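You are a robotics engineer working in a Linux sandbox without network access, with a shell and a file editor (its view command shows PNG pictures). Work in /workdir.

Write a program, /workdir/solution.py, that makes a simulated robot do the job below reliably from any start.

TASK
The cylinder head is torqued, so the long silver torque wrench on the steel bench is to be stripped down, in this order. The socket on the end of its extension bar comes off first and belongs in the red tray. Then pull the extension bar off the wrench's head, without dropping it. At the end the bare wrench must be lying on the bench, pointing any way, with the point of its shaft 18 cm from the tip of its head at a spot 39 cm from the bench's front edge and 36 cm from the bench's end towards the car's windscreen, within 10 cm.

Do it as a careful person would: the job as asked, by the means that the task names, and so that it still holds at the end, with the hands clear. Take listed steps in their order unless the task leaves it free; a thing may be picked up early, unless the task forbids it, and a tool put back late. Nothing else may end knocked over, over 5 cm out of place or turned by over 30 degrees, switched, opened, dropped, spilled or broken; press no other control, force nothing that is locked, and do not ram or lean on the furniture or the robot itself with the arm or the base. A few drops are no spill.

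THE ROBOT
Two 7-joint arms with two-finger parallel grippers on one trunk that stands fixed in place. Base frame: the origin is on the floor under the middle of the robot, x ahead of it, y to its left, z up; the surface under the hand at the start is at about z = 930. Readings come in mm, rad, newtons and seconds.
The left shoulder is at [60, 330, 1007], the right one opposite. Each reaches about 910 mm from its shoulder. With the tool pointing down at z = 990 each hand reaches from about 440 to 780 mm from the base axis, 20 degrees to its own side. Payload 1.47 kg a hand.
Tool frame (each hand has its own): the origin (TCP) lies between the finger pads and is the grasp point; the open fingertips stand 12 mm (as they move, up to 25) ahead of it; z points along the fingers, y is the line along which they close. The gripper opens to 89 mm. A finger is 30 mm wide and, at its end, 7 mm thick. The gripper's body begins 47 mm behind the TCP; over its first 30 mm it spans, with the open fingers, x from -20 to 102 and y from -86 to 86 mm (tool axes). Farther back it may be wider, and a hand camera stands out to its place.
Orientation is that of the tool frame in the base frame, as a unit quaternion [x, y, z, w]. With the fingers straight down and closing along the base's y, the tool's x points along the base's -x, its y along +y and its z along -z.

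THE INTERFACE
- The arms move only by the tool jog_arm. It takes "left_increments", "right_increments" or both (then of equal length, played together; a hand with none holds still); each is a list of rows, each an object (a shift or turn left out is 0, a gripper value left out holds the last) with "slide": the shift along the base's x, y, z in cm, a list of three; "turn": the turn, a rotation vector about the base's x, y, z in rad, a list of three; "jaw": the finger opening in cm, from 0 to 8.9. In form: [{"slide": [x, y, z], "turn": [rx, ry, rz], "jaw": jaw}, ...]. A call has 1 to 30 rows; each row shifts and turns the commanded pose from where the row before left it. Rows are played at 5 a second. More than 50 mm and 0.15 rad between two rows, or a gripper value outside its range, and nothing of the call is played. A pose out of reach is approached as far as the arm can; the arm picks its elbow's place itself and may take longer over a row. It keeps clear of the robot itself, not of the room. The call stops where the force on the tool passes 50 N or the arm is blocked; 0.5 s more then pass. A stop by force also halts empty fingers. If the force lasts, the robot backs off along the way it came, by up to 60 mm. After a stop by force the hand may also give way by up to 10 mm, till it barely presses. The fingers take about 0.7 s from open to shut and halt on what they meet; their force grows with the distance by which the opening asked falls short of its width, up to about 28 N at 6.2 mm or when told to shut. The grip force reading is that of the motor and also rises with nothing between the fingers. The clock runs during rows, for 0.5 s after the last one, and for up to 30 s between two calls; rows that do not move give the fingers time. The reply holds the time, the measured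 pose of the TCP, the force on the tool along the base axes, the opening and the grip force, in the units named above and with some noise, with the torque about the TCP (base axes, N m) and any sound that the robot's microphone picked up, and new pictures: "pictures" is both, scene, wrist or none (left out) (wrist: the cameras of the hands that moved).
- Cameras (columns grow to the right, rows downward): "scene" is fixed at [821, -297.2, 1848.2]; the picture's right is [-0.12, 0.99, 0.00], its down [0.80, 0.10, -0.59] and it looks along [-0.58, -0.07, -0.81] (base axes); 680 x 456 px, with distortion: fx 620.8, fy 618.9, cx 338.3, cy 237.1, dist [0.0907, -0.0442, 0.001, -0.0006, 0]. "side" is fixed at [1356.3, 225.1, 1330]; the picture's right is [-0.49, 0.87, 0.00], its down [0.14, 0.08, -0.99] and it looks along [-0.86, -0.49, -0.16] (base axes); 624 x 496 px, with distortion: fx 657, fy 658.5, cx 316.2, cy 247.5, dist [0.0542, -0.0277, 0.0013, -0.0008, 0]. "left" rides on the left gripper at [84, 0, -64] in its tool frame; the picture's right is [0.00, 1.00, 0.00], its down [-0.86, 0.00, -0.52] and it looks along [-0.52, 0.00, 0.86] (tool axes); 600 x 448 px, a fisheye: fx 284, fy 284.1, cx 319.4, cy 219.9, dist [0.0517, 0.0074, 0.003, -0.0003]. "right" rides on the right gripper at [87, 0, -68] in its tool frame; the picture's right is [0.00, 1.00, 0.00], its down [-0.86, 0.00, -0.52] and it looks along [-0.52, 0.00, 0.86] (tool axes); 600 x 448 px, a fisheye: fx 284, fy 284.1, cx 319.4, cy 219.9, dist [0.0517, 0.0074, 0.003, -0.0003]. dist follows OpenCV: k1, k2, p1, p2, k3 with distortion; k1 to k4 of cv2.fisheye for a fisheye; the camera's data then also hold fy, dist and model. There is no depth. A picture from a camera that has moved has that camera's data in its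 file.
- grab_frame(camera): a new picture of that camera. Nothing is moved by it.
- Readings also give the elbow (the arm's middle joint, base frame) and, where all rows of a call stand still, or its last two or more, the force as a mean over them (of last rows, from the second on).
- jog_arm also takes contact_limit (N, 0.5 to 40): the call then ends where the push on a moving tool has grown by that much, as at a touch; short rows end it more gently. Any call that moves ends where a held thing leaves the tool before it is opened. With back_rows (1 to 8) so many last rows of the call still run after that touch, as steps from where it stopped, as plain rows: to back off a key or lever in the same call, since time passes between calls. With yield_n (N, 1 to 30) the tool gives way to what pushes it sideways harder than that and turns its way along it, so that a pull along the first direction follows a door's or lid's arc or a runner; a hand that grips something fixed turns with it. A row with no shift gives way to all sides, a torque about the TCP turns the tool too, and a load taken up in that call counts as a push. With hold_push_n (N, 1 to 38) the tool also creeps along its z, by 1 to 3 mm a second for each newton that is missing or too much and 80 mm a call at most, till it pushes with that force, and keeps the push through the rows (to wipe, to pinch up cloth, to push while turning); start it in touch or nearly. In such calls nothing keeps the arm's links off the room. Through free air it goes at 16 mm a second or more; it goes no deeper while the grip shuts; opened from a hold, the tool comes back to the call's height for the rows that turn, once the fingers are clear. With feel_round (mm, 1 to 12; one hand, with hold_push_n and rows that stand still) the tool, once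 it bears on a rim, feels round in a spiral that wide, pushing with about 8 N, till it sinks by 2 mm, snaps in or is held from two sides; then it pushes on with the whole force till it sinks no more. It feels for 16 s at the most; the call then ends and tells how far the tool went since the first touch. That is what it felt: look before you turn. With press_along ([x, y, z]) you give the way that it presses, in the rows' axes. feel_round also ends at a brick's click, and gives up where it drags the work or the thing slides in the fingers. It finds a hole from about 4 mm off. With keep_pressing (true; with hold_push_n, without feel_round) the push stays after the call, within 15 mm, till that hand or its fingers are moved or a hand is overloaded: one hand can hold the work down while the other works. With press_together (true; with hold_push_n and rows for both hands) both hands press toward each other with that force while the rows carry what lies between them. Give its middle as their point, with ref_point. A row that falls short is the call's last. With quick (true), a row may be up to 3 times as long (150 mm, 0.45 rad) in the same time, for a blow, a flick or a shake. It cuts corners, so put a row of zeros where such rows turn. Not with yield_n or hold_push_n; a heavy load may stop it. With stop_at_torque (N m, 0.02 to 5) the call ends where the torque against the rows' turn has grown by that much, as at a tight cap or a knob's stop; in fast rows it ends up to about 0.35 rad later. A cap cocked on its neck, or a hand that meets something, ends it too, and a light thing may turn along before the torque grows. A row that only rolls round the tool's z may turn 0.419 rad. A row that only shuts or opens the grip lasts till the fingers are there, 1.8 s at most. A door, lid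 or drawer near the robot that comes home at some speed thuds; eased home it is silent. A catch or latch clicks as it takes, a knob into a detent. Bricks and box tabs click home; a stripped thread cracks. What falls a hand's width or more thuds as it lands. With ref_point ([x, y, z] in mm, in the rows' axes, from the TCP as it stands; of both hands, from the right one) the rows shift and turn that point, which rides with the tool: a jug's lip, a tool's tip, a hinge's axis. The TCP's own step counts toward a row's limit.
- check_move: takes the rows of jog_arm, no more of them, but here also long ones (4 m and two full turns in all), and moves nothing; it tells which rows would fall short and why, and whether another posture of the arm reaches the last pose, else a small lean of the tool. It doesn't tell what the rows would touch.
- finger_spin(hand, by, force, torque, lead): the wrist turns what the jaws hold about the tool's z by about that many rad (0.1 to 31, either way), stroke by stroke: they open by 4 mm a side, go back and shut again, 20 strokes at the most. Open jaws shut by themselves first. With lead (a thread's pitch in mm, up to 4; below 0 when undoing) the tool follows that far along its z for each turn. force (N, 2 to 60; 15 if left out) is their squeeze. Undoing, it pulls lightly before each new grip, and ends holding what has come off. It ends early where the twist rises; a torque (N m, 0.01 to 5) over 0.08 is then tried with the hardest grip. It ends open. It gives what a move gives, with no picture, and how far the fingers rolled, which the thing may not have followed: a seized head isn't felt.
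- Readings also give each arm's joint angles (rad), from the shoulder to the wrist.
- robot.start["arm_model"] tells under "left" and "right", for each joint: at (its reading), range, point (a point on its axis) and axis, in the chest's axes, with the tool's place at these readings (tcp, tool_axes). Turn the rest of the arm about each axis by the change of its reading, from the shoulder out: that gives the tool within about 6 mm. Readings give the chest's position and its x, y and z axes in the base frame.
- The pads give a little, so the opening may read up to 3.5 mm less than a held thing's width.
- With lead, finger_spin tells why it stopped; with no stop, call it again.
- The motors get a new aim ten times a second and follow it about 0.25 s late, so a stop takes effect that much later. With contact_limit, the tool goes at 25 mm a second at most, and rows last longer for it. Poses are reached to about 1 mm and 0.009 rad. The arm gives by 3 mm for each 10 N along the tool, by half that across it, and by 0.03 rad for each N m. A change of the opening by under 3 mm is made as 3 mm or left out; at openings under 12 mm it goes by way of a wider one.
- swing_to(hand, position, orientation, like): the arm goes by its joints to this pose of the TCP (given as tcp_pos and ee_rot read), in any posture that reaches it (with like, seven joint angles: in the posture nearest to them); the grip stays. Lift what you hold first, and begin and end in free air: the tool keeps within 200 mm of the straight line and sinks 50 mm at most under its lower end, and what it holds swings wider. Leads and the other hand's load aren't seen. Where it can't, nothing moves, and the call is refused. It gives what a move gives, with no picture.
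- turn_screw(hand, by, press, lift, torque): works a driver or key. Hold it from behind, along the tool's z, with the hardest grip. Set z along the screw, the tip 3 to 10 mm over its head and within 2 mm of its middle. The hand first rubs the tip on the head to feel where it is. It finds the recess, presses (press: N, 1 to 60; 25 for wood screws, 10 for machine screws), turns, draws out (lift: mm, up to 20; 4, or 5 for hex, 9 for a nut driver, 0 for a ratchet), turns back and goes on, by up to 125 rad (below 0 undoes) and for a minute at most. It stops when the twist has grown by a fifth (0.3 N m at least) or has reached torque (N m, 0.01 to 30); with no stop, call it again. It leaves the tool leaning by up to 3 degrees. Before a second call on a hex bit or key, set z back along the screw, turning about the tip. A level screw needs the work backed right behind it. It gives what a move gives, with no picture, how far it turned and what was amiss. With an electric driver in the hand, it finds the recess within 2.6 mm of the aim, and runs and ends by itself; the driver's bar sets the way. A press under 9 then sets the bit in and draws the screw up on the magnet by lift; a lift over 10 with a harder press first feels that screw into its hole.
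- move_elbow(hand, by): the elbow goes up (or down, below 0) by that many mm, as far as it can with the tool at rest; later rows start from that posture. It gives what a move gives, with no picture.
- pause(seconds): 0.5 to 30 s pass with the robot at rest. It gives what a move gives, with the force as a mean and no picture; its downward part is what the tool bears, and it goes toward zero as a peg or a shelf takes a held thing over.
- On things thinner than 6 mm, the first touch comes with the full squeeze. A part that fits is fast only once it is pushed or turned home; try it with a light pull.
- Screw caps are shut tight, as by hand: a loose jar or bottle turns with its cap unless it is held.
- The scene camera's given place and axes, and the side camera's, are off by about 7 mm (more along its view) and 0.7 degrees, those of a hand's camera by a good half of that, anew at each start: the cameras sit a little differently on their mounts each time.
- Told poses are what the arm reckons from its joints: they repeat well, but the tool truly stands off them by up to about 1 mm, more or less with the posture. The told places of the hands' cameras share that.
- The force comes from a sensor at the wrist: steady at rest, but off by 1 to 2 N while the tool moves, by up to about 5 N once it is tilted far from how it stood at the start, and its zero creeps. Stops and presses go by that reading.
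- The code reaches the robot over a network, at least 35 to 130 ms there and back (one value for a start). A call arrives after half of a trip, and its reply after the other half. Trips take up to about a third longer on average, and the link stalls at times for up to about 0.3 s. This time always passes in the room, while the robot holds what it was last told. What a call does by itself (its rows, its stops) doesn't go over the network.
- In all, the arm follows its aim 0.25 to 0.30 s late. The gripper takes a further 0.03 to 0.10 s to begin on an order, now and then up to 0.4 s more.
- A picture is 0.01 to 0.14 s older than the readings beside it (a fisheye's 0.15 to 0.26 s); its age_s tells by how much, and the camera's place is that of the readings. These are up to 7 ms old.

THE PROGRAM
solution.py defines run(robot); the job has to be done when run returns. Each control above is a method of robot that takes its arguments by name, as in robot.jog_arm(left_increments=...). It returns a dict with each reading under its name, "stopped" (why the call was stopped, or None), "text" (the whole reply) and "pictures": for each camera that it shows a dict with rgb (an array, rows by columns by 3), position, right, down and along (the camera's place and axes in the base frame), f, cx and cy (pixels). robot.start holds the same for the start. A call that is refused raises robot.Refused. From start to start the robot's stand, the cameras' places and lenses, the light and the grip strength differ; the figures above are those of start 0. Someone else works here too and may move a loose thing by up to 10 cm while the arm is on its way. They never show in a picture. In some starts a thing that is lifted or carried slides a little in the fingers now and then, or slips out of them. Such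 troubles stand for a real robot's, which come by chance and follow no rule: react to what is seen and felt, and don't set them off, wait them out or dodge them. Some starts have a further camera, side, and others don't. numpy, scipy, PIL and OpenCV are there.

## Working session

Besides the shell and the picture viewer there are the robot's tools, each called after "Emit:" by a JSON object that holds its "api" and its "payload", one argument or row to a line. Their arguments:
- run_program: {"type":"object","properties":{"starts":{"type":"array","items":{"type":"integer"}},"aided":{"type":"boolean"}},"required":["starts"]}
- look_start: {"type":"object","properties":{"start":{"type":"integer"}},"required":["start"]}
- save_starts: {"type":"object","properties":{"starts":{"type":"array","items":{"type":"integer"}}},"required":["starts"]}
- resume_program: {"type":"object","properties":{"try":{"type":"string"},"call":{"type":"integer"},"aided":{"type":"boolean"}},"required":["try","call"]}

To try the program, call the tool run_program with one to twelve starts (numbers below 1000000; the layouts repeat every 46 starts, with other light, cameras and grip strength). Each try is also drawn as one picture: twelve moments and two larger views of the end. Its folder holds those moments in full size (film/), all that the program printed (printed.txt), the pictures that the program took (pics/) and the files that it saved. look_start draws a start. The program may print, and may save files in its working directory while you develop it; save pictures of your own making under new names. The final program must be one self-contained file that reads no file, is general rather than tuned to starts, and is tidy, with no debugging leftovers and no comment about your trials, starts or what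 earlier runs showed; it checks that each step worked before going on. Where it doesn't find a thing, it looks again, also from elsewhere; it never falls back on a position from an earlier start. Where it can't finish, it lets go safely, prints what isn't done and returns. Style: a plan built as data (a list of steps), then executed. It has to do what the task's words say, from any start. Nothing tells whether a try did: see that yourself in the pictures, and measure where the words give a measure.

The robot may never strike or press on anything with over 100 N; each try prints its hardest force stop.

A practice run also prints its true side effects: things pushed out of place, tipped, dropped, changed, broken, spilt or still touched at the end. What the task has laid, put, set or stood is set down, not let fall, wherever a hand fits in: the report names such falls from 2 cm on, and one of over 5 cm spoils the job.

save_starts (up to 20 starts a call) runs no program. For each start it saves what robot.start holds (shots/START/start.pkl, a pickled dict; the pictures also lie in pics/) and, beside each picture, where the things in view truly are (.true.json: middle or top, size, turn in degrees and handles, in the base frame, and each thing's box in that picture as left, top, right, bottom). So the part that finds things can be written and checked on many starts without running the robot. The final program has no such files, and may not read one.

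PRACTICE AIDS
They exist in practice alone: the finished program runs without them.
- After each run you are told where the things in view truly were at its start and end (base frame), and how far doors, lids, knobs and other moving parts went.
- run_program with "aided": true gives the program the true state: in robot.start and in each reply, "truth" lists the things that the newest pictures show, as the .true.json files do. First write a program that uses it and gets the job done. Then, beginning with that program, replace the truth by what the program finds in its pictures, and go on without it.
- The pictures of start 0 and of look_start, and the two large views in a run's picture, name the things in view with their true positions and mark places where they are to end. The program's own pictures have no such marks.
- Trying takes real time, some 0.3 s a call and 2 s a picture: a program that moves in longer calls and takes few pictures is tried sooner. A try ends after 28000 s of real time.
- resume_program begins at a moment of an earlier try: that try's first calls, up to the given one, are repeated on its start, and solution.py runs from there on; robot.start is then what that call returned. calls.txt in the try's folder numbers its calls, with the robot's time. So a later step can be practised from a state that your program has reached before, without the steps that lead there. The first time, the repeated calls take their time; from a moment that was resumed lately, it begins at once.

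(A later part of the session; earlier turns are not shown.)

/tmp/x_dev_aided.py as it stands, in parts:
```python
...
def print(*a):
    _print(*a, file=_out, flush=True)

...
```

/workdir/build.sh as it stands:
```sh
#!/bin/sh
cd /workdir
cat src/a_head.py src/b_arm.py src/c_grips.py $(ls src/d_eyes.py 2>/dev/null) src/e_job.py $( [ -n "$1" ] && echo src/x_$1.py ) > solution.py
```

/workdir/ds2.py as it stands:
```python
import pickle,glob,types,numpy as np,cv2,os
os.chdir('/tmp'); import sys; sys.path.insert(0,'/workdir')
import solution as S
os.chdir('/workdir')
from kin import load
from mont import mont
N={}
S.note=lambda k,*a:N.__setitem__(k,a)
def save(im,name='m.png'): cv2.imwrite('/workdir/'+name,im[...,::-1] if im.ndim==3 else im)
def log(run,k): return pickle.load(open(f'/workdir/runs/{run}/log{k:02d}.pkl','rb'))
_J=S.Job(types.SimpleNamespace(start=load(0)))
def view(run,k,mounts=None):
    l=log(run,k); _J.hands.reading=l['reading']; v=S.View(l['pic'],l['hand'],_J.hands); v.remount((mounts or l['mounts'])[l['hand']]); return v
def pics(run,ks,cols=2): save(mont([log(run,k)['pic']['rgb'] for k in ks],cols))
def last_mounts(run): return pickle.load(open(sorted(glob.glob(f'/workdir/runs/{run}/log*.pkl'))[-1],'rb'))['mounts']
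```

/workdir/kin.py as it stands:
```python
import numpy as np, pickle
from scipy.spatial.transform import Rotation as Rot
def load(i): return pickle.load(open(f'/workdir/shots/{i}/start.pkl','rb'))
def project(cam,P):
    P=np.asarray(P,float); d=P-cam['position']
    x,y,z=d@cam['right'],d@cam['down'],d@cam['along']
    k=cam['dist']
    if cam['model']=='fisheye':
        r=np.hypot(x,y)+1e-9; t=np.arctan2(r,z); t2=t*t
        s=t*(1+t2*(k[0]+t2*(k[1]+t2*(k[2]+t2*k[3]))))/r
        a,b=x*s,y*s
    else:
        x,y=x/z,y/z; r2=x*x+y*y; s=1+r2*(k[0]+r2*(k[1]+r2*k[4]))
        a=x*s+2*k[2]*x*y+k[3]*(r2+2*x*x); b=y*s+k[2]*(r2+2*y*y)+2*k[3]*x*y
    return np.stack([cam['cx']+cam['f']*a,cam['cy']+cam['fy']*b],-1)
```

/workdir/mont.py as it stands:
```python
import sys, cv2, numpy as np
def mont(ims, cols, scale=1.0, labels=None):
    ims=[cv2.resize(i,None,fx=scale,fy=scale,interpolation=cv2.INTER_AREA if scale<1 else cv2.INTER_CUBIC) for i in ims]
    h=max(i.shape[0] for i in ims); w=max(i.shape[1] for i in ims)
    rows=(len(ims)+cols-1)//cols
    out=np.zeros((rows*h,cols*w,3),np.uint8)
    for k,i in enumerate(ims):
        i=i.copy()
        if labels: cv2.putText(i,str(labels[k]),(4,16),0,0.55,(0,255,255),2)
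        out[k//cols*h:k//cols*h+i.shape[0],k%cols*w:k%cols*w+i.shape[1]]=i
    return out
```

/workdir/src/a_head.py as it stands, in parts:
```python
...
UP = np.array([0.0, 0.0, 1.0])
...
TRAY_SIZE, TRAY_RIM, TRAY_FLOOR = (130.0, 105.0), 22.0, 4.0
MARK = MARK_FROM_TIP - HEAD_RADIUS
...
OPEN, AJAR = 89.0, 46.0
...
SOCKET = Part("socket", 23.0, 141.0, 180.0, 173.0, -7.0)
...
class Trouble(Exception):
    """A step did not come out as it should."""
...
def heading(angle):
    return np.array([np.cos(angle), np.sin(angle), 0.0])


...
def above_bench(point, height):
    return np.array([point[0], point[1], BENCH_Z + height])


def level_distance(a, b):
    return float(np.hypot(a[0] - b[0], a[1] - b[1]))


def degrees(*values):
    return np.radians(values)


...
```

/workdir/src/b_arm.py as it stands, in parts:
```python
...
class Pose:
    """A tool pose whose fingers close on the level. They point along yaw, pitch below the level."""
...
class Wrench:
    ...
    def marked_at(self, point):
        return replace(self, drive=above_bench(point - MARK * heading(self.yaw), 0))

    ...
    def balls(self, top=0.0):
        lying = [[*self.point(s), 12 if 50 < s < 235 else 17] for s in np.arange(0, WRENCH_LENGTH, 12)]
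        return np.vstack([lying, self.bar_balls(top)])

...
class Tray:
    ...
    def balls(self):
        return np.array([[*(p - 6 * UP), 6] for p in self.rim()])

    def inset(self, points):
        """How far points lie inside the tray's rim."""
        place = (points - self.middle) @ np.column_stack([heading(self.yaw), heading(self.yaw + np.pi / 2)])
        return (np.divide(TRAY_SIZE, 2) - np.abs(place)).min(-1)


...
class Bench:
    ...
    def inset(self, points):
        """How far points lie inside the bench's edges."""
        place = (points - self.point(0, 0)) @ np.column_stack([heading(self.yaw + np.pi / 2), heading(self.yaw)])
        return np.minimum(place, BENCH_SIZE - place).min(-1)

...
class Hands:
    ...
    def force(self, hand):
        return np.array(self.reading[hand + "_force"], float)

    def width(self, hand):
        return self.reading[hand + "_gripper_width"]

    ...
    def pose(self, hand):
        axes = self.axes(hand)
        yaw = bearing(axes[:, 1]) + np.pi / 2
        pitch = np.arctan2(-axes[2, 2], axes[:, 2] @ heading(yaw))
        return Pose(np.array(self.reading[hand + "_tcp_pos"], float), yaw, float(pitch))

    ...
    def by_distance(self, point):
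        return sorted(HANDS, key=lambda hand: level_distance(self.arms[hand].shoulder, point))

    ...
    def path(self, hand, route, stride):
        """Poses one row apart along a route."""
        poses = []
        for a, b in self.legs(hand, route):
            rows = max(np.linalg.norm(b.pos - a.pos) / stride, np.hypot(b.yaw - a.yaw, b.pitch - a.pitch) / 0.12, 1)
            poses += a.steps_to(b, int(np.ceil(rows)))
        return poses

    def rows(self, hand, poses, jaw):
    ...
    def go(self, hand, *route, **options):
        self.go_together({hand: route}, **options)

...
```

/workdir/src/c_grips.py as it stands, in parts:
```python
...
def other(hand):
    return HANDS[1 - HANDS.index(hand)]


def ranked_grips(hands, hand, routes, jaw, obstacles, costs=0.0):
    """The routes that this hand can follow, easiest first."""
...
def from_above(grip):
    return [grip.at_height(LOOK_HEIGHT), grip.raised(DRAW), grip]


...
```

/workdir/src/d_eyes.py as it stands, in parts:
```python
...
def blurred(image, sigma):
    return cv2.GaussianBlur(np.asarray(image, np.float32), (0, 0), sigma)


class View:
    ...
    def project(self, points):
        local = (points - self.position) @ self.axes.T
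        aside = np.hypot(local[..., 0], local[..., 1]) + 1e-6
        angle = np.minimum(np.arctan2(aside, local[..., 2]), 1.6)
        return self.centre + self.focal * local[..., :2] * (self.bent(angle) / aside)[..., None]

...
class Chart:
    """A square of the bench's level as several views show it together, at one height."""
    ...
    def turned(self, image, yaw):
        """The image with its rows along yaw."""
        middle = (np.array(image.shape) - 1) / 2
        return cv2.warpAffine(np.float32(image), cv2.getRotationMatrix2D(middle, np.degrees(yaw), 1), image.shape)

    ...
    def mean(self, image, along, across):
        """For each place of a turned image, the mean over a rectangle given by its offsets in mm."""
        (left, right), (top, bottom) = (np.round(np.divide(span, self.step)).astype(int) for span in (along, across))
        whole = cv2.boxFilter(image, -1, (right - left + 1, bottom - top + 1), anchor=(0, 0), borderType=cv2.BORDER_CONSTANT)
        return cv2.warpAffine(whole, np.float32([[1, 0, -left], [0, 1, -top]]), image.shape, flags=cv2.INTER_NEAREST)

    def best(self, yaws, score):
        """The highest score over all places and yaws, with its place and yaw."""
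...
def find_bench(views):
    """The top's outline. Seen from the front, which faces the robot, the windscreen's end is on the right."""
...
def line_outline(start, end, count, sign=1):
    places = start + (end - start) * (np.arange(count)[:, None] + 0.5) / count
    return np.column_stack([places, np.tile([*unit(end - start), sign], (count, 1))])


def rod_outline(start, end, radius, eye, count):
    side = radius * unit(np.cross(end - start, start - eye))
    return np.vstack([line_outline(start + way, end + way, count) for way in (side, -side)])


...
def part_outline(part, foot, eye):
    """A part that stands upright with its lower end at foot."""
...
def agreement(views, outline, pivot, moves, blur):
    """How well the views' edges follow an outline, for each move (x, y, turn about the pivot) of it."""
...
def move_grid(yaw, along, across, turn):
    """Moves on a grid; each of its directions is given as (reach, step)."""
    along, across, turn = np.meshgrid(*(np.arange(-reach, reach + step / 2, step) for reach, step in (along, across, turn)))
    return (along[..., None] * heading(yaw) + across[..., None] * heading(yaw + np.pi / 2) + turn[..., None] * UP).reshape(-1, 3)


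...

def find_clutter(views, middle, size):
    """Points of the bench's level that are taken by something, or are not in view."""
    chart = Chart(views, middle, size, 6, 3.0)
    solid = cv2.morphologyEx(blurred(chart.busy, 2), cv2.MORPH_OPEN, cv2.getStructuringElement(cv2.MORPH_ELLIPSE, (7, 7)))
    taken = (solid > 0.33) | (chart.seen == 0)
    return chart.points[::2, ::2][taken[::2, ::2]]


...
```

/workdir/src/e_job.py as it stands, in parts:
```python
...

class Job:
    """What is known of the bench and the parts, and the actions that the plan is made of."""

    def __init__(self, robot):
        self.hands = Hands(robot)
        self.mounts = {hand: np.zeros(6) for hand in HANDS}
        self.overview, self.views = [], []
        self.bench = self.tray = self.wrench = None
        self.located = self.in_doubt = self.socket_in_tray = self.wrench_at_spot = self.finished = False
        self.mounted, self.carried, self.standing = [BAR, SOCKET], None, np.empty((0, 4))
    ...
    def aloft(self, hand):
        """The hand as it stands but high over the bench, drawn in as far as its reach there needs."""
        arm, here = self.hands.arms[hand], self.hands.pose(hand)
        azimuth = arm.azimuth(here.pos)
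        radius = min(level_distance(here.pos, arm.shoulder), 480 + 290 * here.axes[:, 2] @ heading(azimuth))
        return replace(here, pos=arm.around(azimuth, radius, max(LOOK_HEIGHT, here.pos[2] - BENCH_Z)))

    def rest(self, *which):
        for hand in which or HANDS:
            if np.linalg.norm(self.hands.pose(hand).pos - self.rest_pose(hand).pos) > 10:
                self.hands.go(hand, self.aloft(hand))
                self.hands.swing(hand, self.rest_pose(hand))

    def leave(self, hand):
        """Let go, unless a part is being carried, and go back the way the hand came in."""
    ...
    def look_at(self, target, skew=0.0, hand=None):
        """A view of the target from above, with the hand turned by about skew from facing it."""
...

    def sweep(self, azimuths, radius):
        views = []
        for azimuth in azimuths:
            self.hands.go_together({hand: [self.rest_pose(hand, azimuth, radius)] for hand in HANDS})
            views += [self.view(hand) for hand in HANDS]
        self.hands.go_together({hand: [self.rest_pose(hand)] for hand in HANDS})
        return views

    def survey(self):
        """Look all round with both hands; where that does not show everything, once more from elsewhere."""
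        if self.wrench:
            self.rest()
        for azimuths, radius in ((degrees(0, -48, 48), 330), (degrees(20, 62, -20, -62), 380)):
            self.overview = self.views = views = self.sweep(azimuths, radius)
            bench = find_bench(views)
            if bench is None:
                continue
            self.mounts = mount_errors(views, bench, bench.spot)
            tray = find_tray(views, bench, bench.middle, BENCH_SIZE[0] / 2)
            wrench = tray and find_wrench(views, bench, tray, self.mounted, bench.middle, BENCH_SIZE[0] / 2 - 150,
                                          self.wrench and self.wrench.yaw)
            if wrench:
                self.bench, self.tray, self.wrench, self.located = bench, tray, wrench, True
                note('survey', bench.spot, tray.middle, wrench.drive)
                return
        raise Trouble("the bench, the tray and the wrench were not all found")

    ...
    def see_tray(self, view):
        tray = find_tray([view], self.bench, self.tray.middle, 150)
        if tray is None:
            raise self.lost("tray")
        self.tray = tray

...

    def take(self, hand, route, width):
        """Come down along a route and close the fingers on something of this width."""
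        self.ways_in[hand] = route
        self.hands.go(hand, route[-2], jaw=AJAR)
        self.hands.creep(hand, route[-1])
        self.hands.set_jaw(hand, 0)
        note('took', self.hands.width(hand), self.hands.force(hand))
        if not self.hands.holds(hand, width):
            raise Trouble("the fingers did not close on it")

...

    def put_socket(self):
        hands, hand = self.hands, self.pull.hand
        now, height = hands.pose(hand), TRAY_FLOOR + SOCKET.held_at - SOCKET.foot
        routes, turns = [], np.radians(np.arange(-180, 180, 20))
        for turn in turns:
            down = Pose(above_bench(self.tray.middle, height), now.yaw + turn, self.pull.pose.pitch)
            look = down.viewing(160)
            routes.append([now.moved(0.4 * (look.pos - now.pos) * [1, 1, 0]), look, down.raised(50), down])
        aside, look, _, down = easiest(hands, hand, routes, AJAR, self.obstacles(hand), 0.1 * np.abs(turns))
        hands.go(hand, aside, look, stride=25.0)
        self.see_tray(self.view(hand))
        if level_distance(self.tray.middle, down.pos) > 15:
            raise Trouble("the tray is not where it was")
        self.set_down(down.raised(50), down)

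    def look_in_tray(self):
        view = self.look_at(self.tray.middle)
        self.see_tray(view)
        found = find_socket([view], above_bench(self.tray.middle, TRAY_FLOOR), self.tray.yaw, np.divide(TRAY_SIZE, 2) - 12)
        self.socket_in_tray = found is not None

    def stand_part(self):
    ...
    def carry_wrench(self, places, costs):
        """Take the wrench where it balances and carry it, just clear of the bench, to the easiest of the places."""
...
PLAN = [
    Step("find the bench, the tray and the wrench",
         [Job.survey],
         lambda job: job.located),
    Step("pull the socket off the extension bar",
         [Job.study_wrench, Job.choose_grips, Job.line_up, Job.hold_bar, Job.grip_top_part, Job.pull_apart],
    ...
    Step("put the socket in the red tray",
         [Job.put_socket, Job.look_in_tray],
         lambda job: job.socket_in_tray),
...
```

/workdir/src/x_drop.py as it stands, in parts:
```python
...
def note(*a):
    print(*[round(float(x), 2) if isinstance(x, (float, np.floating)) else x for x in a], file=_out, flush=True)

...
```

```bash
cd /workdir && grep -h -E "^socket|cwd" runs/014_start{2,6,11}/dev.txt | cut -c1-400; cat > /tmp/t.py <<'E'
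import sys; sys.path.insert(0,'/workdir')
from ds2 import *
ims=[]
for n in (2,6,7,9,10,11,0,4):
    r=f'014_start{n}'
    for k in (17,18,19):
        l=log(r,k); v=view(r,k); c=v.project(np.array(l['truth']['socket']['centre']))
        ims.append(cv2.resize(cv2.getRectSubPix(l['pic']['rgb'],(90,90),(float(c[0]),float(c[1]))),None,fx=3,fy=3,interpolation=cv2.INTER_CUBIC))
save(mont(ims,6))
E
python /tmp/t.py
```

```text
cwd /workdir/runs/014_start2
socket 0.9 {'name': 'socket', 'centre': [475.0, 136.0, 941.0], 'size': [23.0, 23.0, 38.0], 'yaw': -22.0, 'tilt': 90, 'foot_top_z': [928.0, 955.0]}
cwd /workdir/runs/014_start6
socket 0.5 {'name': 'socket', 'centre': [367.0, -387.0, 942.0], 'size': [23.0, 23.0, 38.0], 'yaw': 117.0, 'tilt': 90, 'foot_top_z': [925.0, 958.0]}
cwd /workdir/runs/014_start11
socket 0.9 {'name': 'socket', 'centre': [434.0, -71.0, 945.0], 'size': [23.0, 23.0, 38.0], 'yaw': 53.0, 'tilt': 90, 'foot_top_z': [932.0, 959.0]}
```

View /workdir/m.png

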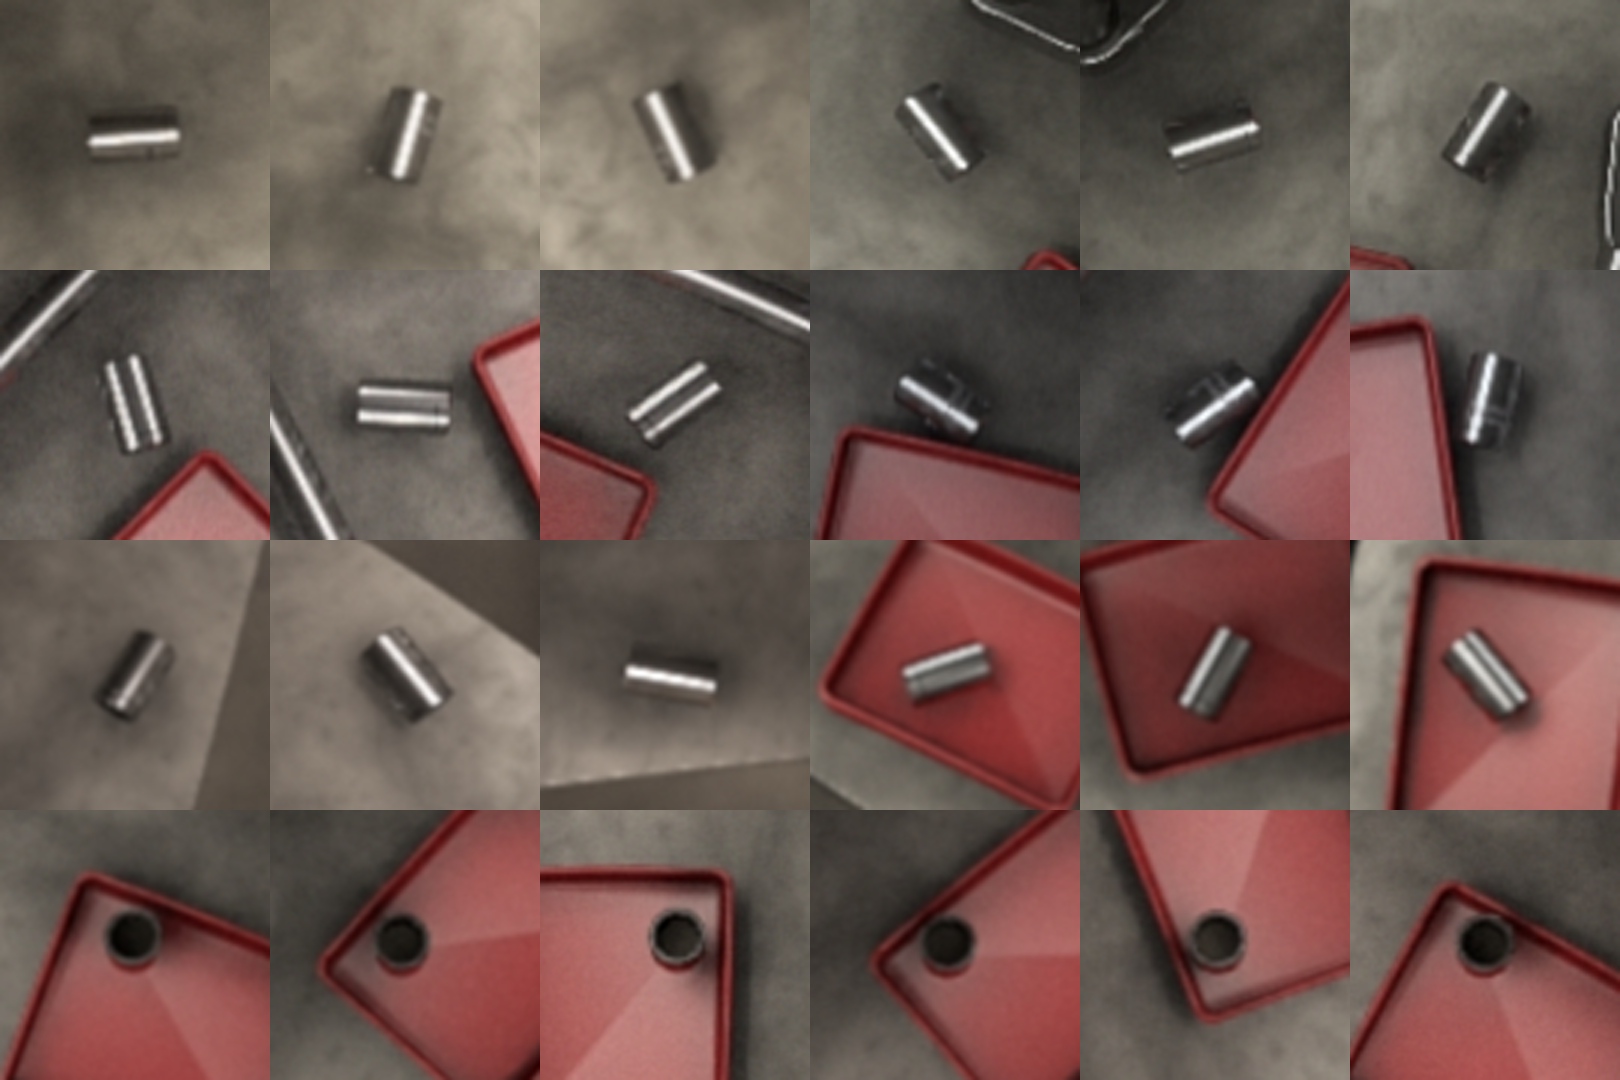

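```bash
cd /workdir && python - <<'E'
p='src/d_eyes.py'; s=open(p).read()
a=s.index("def find_clutter(")
s=s[:a]+'''def solid(chart):
    """Where a chart shows a thing, not just the bench's stains and mottling."""
    return cv2.morphologyEx(blurred(chart.busy, 2), cv2.MORPH_OPEN, cv2.getStructuringElement(cv2.MORPH_ELLIPSE, (7, 7)))


def find_clutter(views, middle, size):
    """Points of the bench's level that are taken by something, or are not in view."""
    chart = Chart(views, middle, size, 6, 3.0)
    return chart.points[::2, ::2][((solid(chart) > 0.33) | (chart.seen == 0))[::2, ::2]]


def find_changes(before, after, bench, count):
    """The places on the bench that most look as if something had come to lie there."""
    old, new = (Chart(views, bench.middle, 1450, 15, 3.0) for views in (before, after))
    gain = (solid(new) - cv2.dilate(solid(old), np.ones((5, 5)))) * (bench.inset(new.points) > 5) * old.seen
    places = []
    for _ in range(count):
        places.append(new.points[np.unravel_index(gain.argmax(), gain.shape)])
        note('change', gain.max(), places[-1])
        gain[np.linalg.norm(new.points - places[-1], axis=2) < 70] = 0
    return places


def socket_outline(foot, yaw, eye):
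    """The socket over this point: standing if it has no yaw, else lying along it."""
    if yaw is None:
        return part_outline(SOCKET, foot, eye)
    radius, half, side = SOCKET.width / 2, (SOCKET.top - SOCKET.foot) / 2 * heading(yaw), heading(yaw + np.pi / 2)
    axis, lines = foot + radius * UP, []
    for end in (half, -half):
        lines += [line_outline(axis + end + 8 * (UP + side), axis + end + 8 * (UP - side), 5),
                  line_outline(axis + 1.4 * end + 8 * UP, axis + 2 * end + 8 * UP, 3, -1)]
    return np.vstack([*lines, *(rod_outline(axis - 0.8 * half, axis + 0.8 * half, r, eye, 3) for r in (radius, 4))])


def find_socket(views, near, within):
    """The loose socket's place and, if it lies, its yaw."""
    def fit(foot, yaw, span, blur):
        moves = move_grid(0, span, span, (0, 1))
        scores = agreement(views, lambda eye: socket_outline(foot, yaw, eye), foot, moves, blur)
        return scores.max(), foot + moves[scores.argmax()], yaw

    yaws = [None, *np.radians(np.arange(0, 180, 10))]
    fits = [fit(above_bench(near, TRAY_FLOOR / 2), yaw, (within, 2.5), 1.0) for yaw in yaws]
    score, foot, yaw = max(fits, key=lambda fit: fit[0])
    note('socket', score, foot, yaw, fits[0][0], max(f[0] for f in fits[1:]))
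    return (foot, yaw) if score > 0.42 else None

'''
open(p,'w').write(s)
E
./build.sh; cat > /tmp/t.py <<'E'
import sys; sys.path.insert(0,'/workdir')
from ds2 import *
import time
np.set_printoptions(precision=1,suppress=True,linewidth=200)
L=[]
S.note=lambda k,*a:(N.__setitem__(k,a),L.append((k,a)))
for n in (2,6,7,9,10,11,0,1,4,5,3,8):
    r=f'014_start{n}'; m=last_mounts(r); L.clear()
    A=[view(r,k,m) for k in range(6)]; B=[view(r,k,m) for k in range(11,17)]; b=S.find_bench(A)
    T=log(r,16)['truth']; c=np.array(T['socket']['centre'])
    ch=S.find_changes(A,B,b,3); s=f"{n:2d} "+' '.join(f"{a[0]:.2f}@{S.level_distance(a[1],c):3.0f}" for k,a in L if k=='change')
    if n not in (3,8):
        V=[view(r,k,m) for k in (17,18,19)]; t=time.time()
        for vs in (V,V[:1]):
            S.find_socket(vs,c+[17,-11,0],50); sc,f,y,st,ly=N['socket']; s+=f" | st {st:.2f} ly {ly:.2f} e {S.level_distance(f,c):.1f}"
        s+=f" t{time.time()-t:.1f} false:"
    V=[view(r,k,m) for k in (6,7,8)]
    for name in ('red tray','torque wrench','extension bar','torque wrench grip',[k for k in T if 'cap' in k][0]):
        S.find_socket(V,np.array(T[name]['centre']),60); s+=" %.2f/%.2f"%N['socket'][3:]
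    S.find_socket(V[:1],np.array(T['red tray']['centre']),55); s+=" tray1 %.2f/%.2f"%N['socket'][3:]
    print(s)
E
python /tmp/t.py
```

```text
 2 0.67@ 12 0.09@597 0.08@253 | st 0.14 ly 0.34 e 1.6 | st 0.15 ly 0.34 e 1.6 t0.6 false: 0.13/0.24 0.11/0.19 0.33/0.24 0.20/0.18 0.15/0.25 tray1 0.24/0.27
 6 0.72@  5 0.12@224 0.08@274 | st 0.28 ly 0.32 e 2.2 | st 0.31 ly 0.33 e 4.0 t0.5 false: 0.13/0.35 0.14/0.23 0.30/0.23 0.26/0.22 0.02/0.12 tray1 0.22/0.31
 7 0.66@  5 0.08@416 0.08@781 | st 0.18 ly 0.40 e 1.6 | st 0.25 ly 0.37 e 1.6 t0.5 false: 0.14/0.33 0.13/0.23 0.31/0.24 0.31/0.24 0.23/0.25 tray1 0.25/0.33
 9 0.48@ 24 0.42@130 0.32@133 | st 0.20 ly 0.27 e 4.0 | st 0.24 ly 0.29 e 2.5 t0.5 false: 0.12/0.37 0.13/0.23 0.29/0.23 0.28/0.24 0.01/0.11 tray1 0.23/0.40
10 0.71@ 16 0.08@840 0.05@893 | st 0.11 ly 0.37 e 1.6 | st 0.26 ly 0.39 e 1.1 t0.5 false: 0.15/0.33 0.14/0.23 0.24/0.20 0.26/0.22 0.22/0.28 tray1 0.24/0.35
11 0.68@ 15 0.38@ 62 0.22@ 78 | st 0.16 ly 0.37 e 1.1 | st 0.21 ly 0.31 e 2.2 t0.5 false: 0.14/0.30 0.10/0.20 0.32/0.23 0.26/0.18 0.15/0.25 tray1 0.24/0.27
 0 0.65@  7 0.15@153 0.10@792 | st 0.70 ly 0.27 e 2.5 | st 0.71 ly 0.27 e 2.5 t0.5 false: 0.14/0.35 0.13/0.22 0.27/0.23 0.27/0.22 0.22/0.28 tray1 0.22/0.27
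 1 0.56@  9 0.28@262 0.11@392 | st 0.64 ly 0.29 e 1.1 | st 0.69 ly 0.28 e 1.1 t0.5 false: 0.15/0.33 0.14/0.22 0.27/0.21 0.23/0.23 0.22/0.27 tray1 0.26/0.33
 4 0.38@ 14 0.05@754 0.05@559 | st 0.69 ly 0.28 e 1.1 | st 0.69 ly 0.30 e 1.1 t0.6 false: 0.15/0.33 0.17/0.23 0.27/0.23 0.26/0.23 0.24/0.27 tray1 0.24/0.32
 5 0.69@ 11 0.08@284 0.05@359 | st 0.61 ly 0.27 e 2.2 | st 0.68 ly 0.28 e 1.6 t0.5 false: 0.14/0.25 0.12/0.19 0.31/0.26 0.18/0.21 0.16/0.25 tray1 0.25/0.27
 3 0.08@641 0.05@154 0.05@147 0.14/0.37 0.13/0.22 0.32/0.25 0.31/0.23 0.01/0.12 tray1 0.23/0.29
 8 0.10@1096 0.09@561 0.07@912 0.14/0.25 0.11/0.19 0.33/0.25 0.28/0.18 0.14/0.25 tray1 0.25/0.27
```

```bash
cd /workdir && python - <<'E'
p='src/d_eyes.py'; s=open(p).read()
a=s.index("def socket_outline(")
s=s[:a]+'''def find_standing_socket(views, near, within):
    foot, moves = above_bench(near, TRAY_FLOOR / 2), move_grid(0, (within, 2), (within, 2), (0, 1))
    scores = agreement(views, lambda eye: part_outline(SOCKET, foot, eye), foot, moves, 1.0)
    note('standing', scores.max())
    return (above_bench(foot + moves[scores.argmax()], 0), None) if scores.max() > 0.47 else None


def find_lying_socket(views, near, within):
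    """A short grey stripe of edges that does not go on at either end."""
    chart = Chart(views, near, 2 * within + 100, 17, 1.5)

    def stripe(yaw):
        lines = chart.lines(yaw)
        beyond = np.maximum(*(chart.mean(np.maximum(lines, 0), span, (-10, 10)) for span in ((-45, -25), (25, 45))))
        lines *= chart.turned((1 - chart.red) * (np.linalg.norm(chart.points - above_bench(near, 17), axis=2) < within + 25), yaw)
        return chart.mean(lines, (-18, 18), (-10, 10)) - beyond

    score, middle, yaw = chart.best(np.radians(np.arange(0, 180, 5)), stripe)
    note('lying', score, middle, yaw)
    return (above_bench(middle, 0), yaw) if score > 0.35 else None


def find_socket(views, near, within):
    """The loose socket's place and, if it lies, its yaw."""
    return find_standing_socket(views, near, within) or find_lying_socket(views, near, within)

'''
open(p,'w').write(s)
E
./build.sh; cat > /tmp/t.py <<'E'
import sys; sys.path.insert(0,'/workdir')
from ds2 import *
import time
np.set_printoptions(precision=1,suppress=True,linewidth=200)
for n in (2,6,7,9,10,11,0,1,4,5,3,8):
    r=f'014_start{n}'; m=last_mounts(r)
    T=log(r,16)['truth']; c=np.array(T['socket']['centre']); s=f"{n:2d}"
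    if n not in (3,8):
        V=[view(r,k,m) for k in (17,18,19)]; t=time.time()
        for vs in (V,V[:1]):
            S.find_lying_socket(vs,c+[17,-11,0],50); sc,f,y=N['lying']; s+=f" | ly {sc:.2f} e {S.level_distance(f,c):.1f} y {np.degrees(y):.0f}"
        s+=f" t{time.time()-t:.1f} false:"
    V=[view(r,k,m) for k in (6,7,8)]
    for name in ('red tray','torque wrench','extension bar','torque wrench grip',*[k for k in T if 'cap' in k][:2]):
        S.find_lying_socket(V,np.array(T[name]['centre']),60); s+=" %.2f"%N['lying'][0]
    S.find_lying_socket(V[:1],np.array(T['red tray']['centre']),55); s+=" tray1 %.2f"%N['lying'][0]
    print(s)
E
python /tmp/t.py
```

```text
 2 | ly 0.78 e 2.2 y 70 | ly 0.79 e 0.7 y 65 t0.1 false: 0.27 0.31 0.58 0.33 0.40 0.47 tray1 0.21
 6 | ly 0.71 e 4.2 y 30 | ly 0.67 e 4.2 y 30 t0.1 false: 0.25 0.32 0.61 0.35 0.04 0.25 tray1 0.19
 7 | ly 0.87 e 1.1 y 15 | ly 0.82 e 1.1 y 15 t0.1 false: 0.26 0.31 0.60 0.37 0.42 0.41 tray1 0.17
 9 | ly 0.40 e 3.7 y 10 | ly 0.35 e 2.5 y 10 t0.1 false: 0.26 0.32 0.64 0.34 0.05 0.24 tray1 0.10
10 | ly 0.75 e 2.2 y 120 | ly 0.74 e 3.7 y 120 t0.1 false: 0.30 0.32 0.58 0.35 0.33 0.37 tray1 0.22
11 | ly 0.59 e 1.5 y 145 | ly 0.56 e 1.8 y 145 t0.1 false: 0.14 0.32 0.56 0.34 0.38 0.38 tray1 0.07
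 0 | ly 0.21 e 38.9 y 60 | ly 0.18 e 40.5 y 55 t0.1 false: 0.28 0.33 0.63 0.35 0.31 0.27 tray1 0.22
 1 | ly 0.16 e 67.0 y 115 | ly 0.11 e 65.7 y 115 t0.1 false: 0.30 0.33 0.60 0.36 0.39 0.38 tray1 0.24
 4 | ly 0.20 e 29.3 y 155 | ly 0.13 e 75.1 y 110 t0.1 false: 0.30 0.29 0.60 0.36 0.37 0.36 tray1 0.23
 5 | ly 0.18 e 65.9 y 110 | ly 0.18 e 66.5 y 105 t0.1 false: 0.26 0.32 0.59 0.33 0.42 0.45 tray1 0.18
 3 0.28 0.33 0.63 0.37 0.06 0.24 tray1 0.23
 8 0.27 0.31 0.53 0.34 0.45 0.37 tray1 0.20
```

```bash
cd /workdir && python - <<'E'
p='src/d_eyes.py'; s=open(p).read()
a=s.index("def find_changes("); b=s.index("def find_standing_socket(")
s=s[:a]+'''def find_changes(before, after, bench):
    """The places on the bench where something has come to lie, the plainest first."""
    old, new = (Chart(views, bench.middle, 1450, 15, 3.0) for views in (before, after))
    gain = (solid(new) - cv2.dilate(solid(old), np.ones((5, 5)))) * (bench.inset(new.points) > 5) * old.seen
    places = []
    while gain.max() > 0.25 and len(places) < 4:
        places.append(new.points[np.unravel_index(gain.argmax(), gain.shape)])
        note('change', gain.max(), places[-1])
        gain[np.linalg.norm(new.points - places[-1], axis=2) < 60] = 0
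    return places


'''+s[b:]
open(p,'w').write(s)

p='src/e_job.py'; s=open(p).read()
s=s.replace('''class Job:
    """What''','''SWEEPS = [(degrees(0, -48, 48), 330), (degrees(20, 62, -20, -62), 380)]


class Job:
    """What''')
s=s.replace('''        for azimuths, radius in ((degrees(0, -48, 48), 330), (degrees(20, 62, -20, -62), 380)):
            self.overview = self.views = views = self.sweep(azimuths, radius)
''','''        for sweep in SWEEPS:
            views = self.sweep(*sweep)
''')
s=s.replace('''                self.bench, self.tray, self.wrench, self.located = bench, tray, wrench, True
''','''                self.bench, self.tray, self.wrench, self.located = bench, tray, wrench, True
                self.overview, self.views = self.overview or views, views
''')
s=s.replace('''        if self.wrench:
            self.rest()
        for sweep''','''        for sweep''')
s=s.replace('''    def sweep(self, azimuths, radius):
        views = []
''','''    def sweep(self, azimuths, radius):
        views = []
        if self.overview:
            self.rest()
''')
s=s.replace('''    def put_socket(self):
        hands, hand = self.hands, self.pull.hand
        now, height = hands.pose(hand), TRAY_FLOOR + SOCKET.held_at - SOCKET.foot
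''','''    def search_for_socket(self):
        """Look closely wherever the bench has changed since the start."""
        for sweep in SWEEPS:
            for place in find_changes(self.overview, self.sweep(*sweep), self.bench):
                found = find_socket([self.look_at(place, skew) for skew in degrees(0, -70, 70)], place, 30)
                if found and min(level_distance(found[0], ball) for ball in self.wrench.balls()) > 20:
                    return found
        raise Trouble("the socket was not found on the bench")

    def regain_socket(self):
        """A socket that got out of the fingers is picked up again, to be set down properly."""
        if self.carried:
            return
        place, lying = self.search_for_socket()
        self.see_tray(self.look_at(self.tray.middle))
        hand, in_tray = self.hands.by_distance(place + self.tray.middle)[0], self.tray.inset(place) > 0
        hand = self.hands.by_distance((place + self.tray.middle) / 2)[0]
        yaws = np.radians(np.arange(0, 360, 15)) if lying is None else (lying, lying + np.pi)
        point = above_bench(place, in_tray * TRAY_FLOOR + SOCKET.held_at - SOCKET.foot - 2)
        routes = [from_above(Pose(point, yaw, pitch)) for yaw in yaws for pitch in degrees(90, 75, 105, 60)]
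        grips = ranked_grips(self.hands, hand, routes, SOCKET.width + 14, np.vstack([self.tray.balls(), self.wrench.balls(self.top)]),
                             np.array([(route[-1].pitch - np.pi / 2) ** 2 for route in routes]))
        if not grips and in_tray:
            self.socket_in_tray = True
            return
        if not grips:
            raise Trouble("the fingers cannot get at the socket")
        self.pull = grips[0]
        self.rest(other(hand))
        self.hands.go(hand, self.aloft(hand), self.pull.route[0])
        self.take(hand, self.pull.route, SOCKET.width, SOCKET.width + 14)
        self.carried = SOCKET
        self.leave(hand)

    def put_socket(self):
        hands, hand = self.hands, self.pull.hand
        now, height = hands.pose(hand), TRAY_FLOOR + SOCKET.held_at - SOCKET.foot
''')
s=s.replace('''        hand, in_tray = self.hands.by_distance(place + self.tray.middle)[0], self.tray.inset(place) > 0
        hand = self.hands.by_distance((place + self.tray.middle) / 2)[0]
''','''        hand, in_tray = self.hands.by_distance((place + self.tray.middle) / 2)[0], self.tray.inset(place) > 0
''')
s=s.replace('''    def take(self, hand, route, width):''','''    def take(self, hand, route, width, jaw=AJAR):''').replace("self.hands.go(hand, route[-2], jaw=AJAR)","self.hands.go(hand, route[-2], jaw=jaw)")
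s=s.replace('''        found = find_socket([view], above_bench(self.tray.middle, TRAY_FLOOR), self.tray.yaw, np.divide(TRAY_SIZE, 2) - 12)
        self.socket_in_tray = found is not None
''','''        found = find_socket([view], self.tray.middle, TRAY_SIZE[0] / 2)
        self.socket_in_tray = found is not None and self.tray.inset(found[0]) > 0
''')
s=s.replace("[Job.put_socket, Job.look_in_tray],","[Job.regain_socket, Job.put_socket, Job.look_in_tray],")
open(p,'w').write(s)
E
sed -n '/def leave/,/del self.ways_in/p' src/e_job.py
cat src/x_dev.py > src/x_fault.py; cat >> src/x_fault.py <<'E'

import os, copy
_hook = dev_hook
START = int(os.getcwd().split("start")[-1]) if "start" in os.getcwd() else 0
FAULTS = eval(open("/workdir/faults.txt").read())
def dev_hook(job):
    _hook(job); hands = job.hands
    fault = FAULTS.get(START); note("FAULT", fault)
    if not fault: return
    kind, *arg = fault
    state = {"armed": True}
    play = hands.play
    import inspect
    def within(name): return any(f.function == name for f in inspect.stack())
    def slip(hand, rows, share):
        own = rows[hand]; k = max(int(len(own) * share), 1)
        play({hand: own[:k] + [{"jaw": (hands.width(hand) + 8) / 10}, {}, {}]})
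        play({hand: [{"slide": [0, 0, 3.5 if kind == "wrench slip" else 0]}]})
        play({hand: [{"jaw": 0}, {}, {}]}); note("SLIPPED")
        return "the held thing left the tool"
    def faulty(rows, **options):
        hand = list(rows)[0]
        if state["armed"]:
            if kind == "socket slip" and within("put_socket") and not within("set_down"):
                state["armed"] = False; return slip(hand, rows, arg[0])
            if kind == "bar slip" and within("stand_part"):
                state["armed"] = False; return slip(hand, rows, arg[0])
            if kind == "wrench slip" and within("carry_wrench") and hands.width(hand) < 25 and len(rows[hand]) > 5 and hands.pose(hand).pos[2] > 970:
                state["armed"] = False; return slip(hand, rows, arg[0])
            if kind == "pull slip" and within("pull_apart") and len(job.mounted) == arg[0] and abs(hands.force(job.pull.hand)[2]) > 10:
                state["armed"] = False; h = job.pull.hand
                play({h: [{"jaw": 3.5}, {}, {}, {"slide": [0, 0, 3]}, {"slide": [0, 0, 3]}, {"jaw": 0}, {}, {"slide": [0, 0, 0]}]}); note("SLIPPED"); return None
        return play(rows, **options)
    hands.play = faulty
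    def before(step, name, fn):
        acts = PLAN[step].actions; k = [a.__name__ for a in acts].index(name); a = acts[k]
        def wrapped(job):
            if state["armed"]:
                state["armed"] = False; fn()
            a(job)
        wrapped.__name__ = name; acts[k] = wrapped
    def move_wrench():
        stale, views = job.wrench, job.views
        place = replace(stale, yaw=stale.yaw + np.radians(arg[4])).marked_at(stale.point(MARK) + [arg[2], arg[3], 0])
        job.carry_wrench([place], [0.0]); job.rest(); job.wrench = stale; note("MOVED BY DEV")
    def fake_wrench():
        job.wrench = replace(job.wrench, drive=job.wrench.drive + [arg[2], arg[3], 0])
    def fake_tray():
        job.tray = replace(job.tray, middle=job.tray.middle + [arg[2], arg[3], 0])
    if kind == "move wrench": before(arg[0], arg[1], move_wrench)
    if kind == "fake wrench": before(arg[0], arg[1], fake_wrench)
    if kind == "fake tray": before(arg[0], arg[1], fake_tray)
E
cat > faults.txt <<'E'
{0:("socket slip",0.4),1:("socket slip",0.5),2:("socket slip",0.6),3:("socket slip",0.95),
 4:("move wrench",1,"line_up",60,70,0),5:("move wrench",3,"line_up",0,-70,0),6:("move wrench",1,"line_up",50,-80,10),
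 7:("wrench slip",0.5),8:("wrench slip",0.5),9:("pull slip",2),10:("bar slip",0.4),11:("fake tray",2,"put_socket",-40,70)}
E
./build.sh fault; python -c "import solution"; rm -f dev.txt
```

```text
    def leave(self, hand):
        """Let go, unless a part is being carried, and go back the way the hand came in."""
        hands, route = self.hands, self.ways_in[hand]
        keep = self.carried is not None and hand == self.pull.hand
        if not keep and 5 < hands.width(hand) < AJAR - 12:
            hands.set_jaw(hand, AJAR - 8)
        here = hands.pose(hand)
        nearest = np.argmin([np.linalg.norm(pose.pos - here.pos) for pose in route])
        first, *further = route[:max(nearest, 1)][::-1]
        hands.go(hand, here.raised(6), first, stride=20.0)
        hands.go(hand, *further or [first], jaw=None if keep else OPEN)
        del self.ways_in[hand]
```

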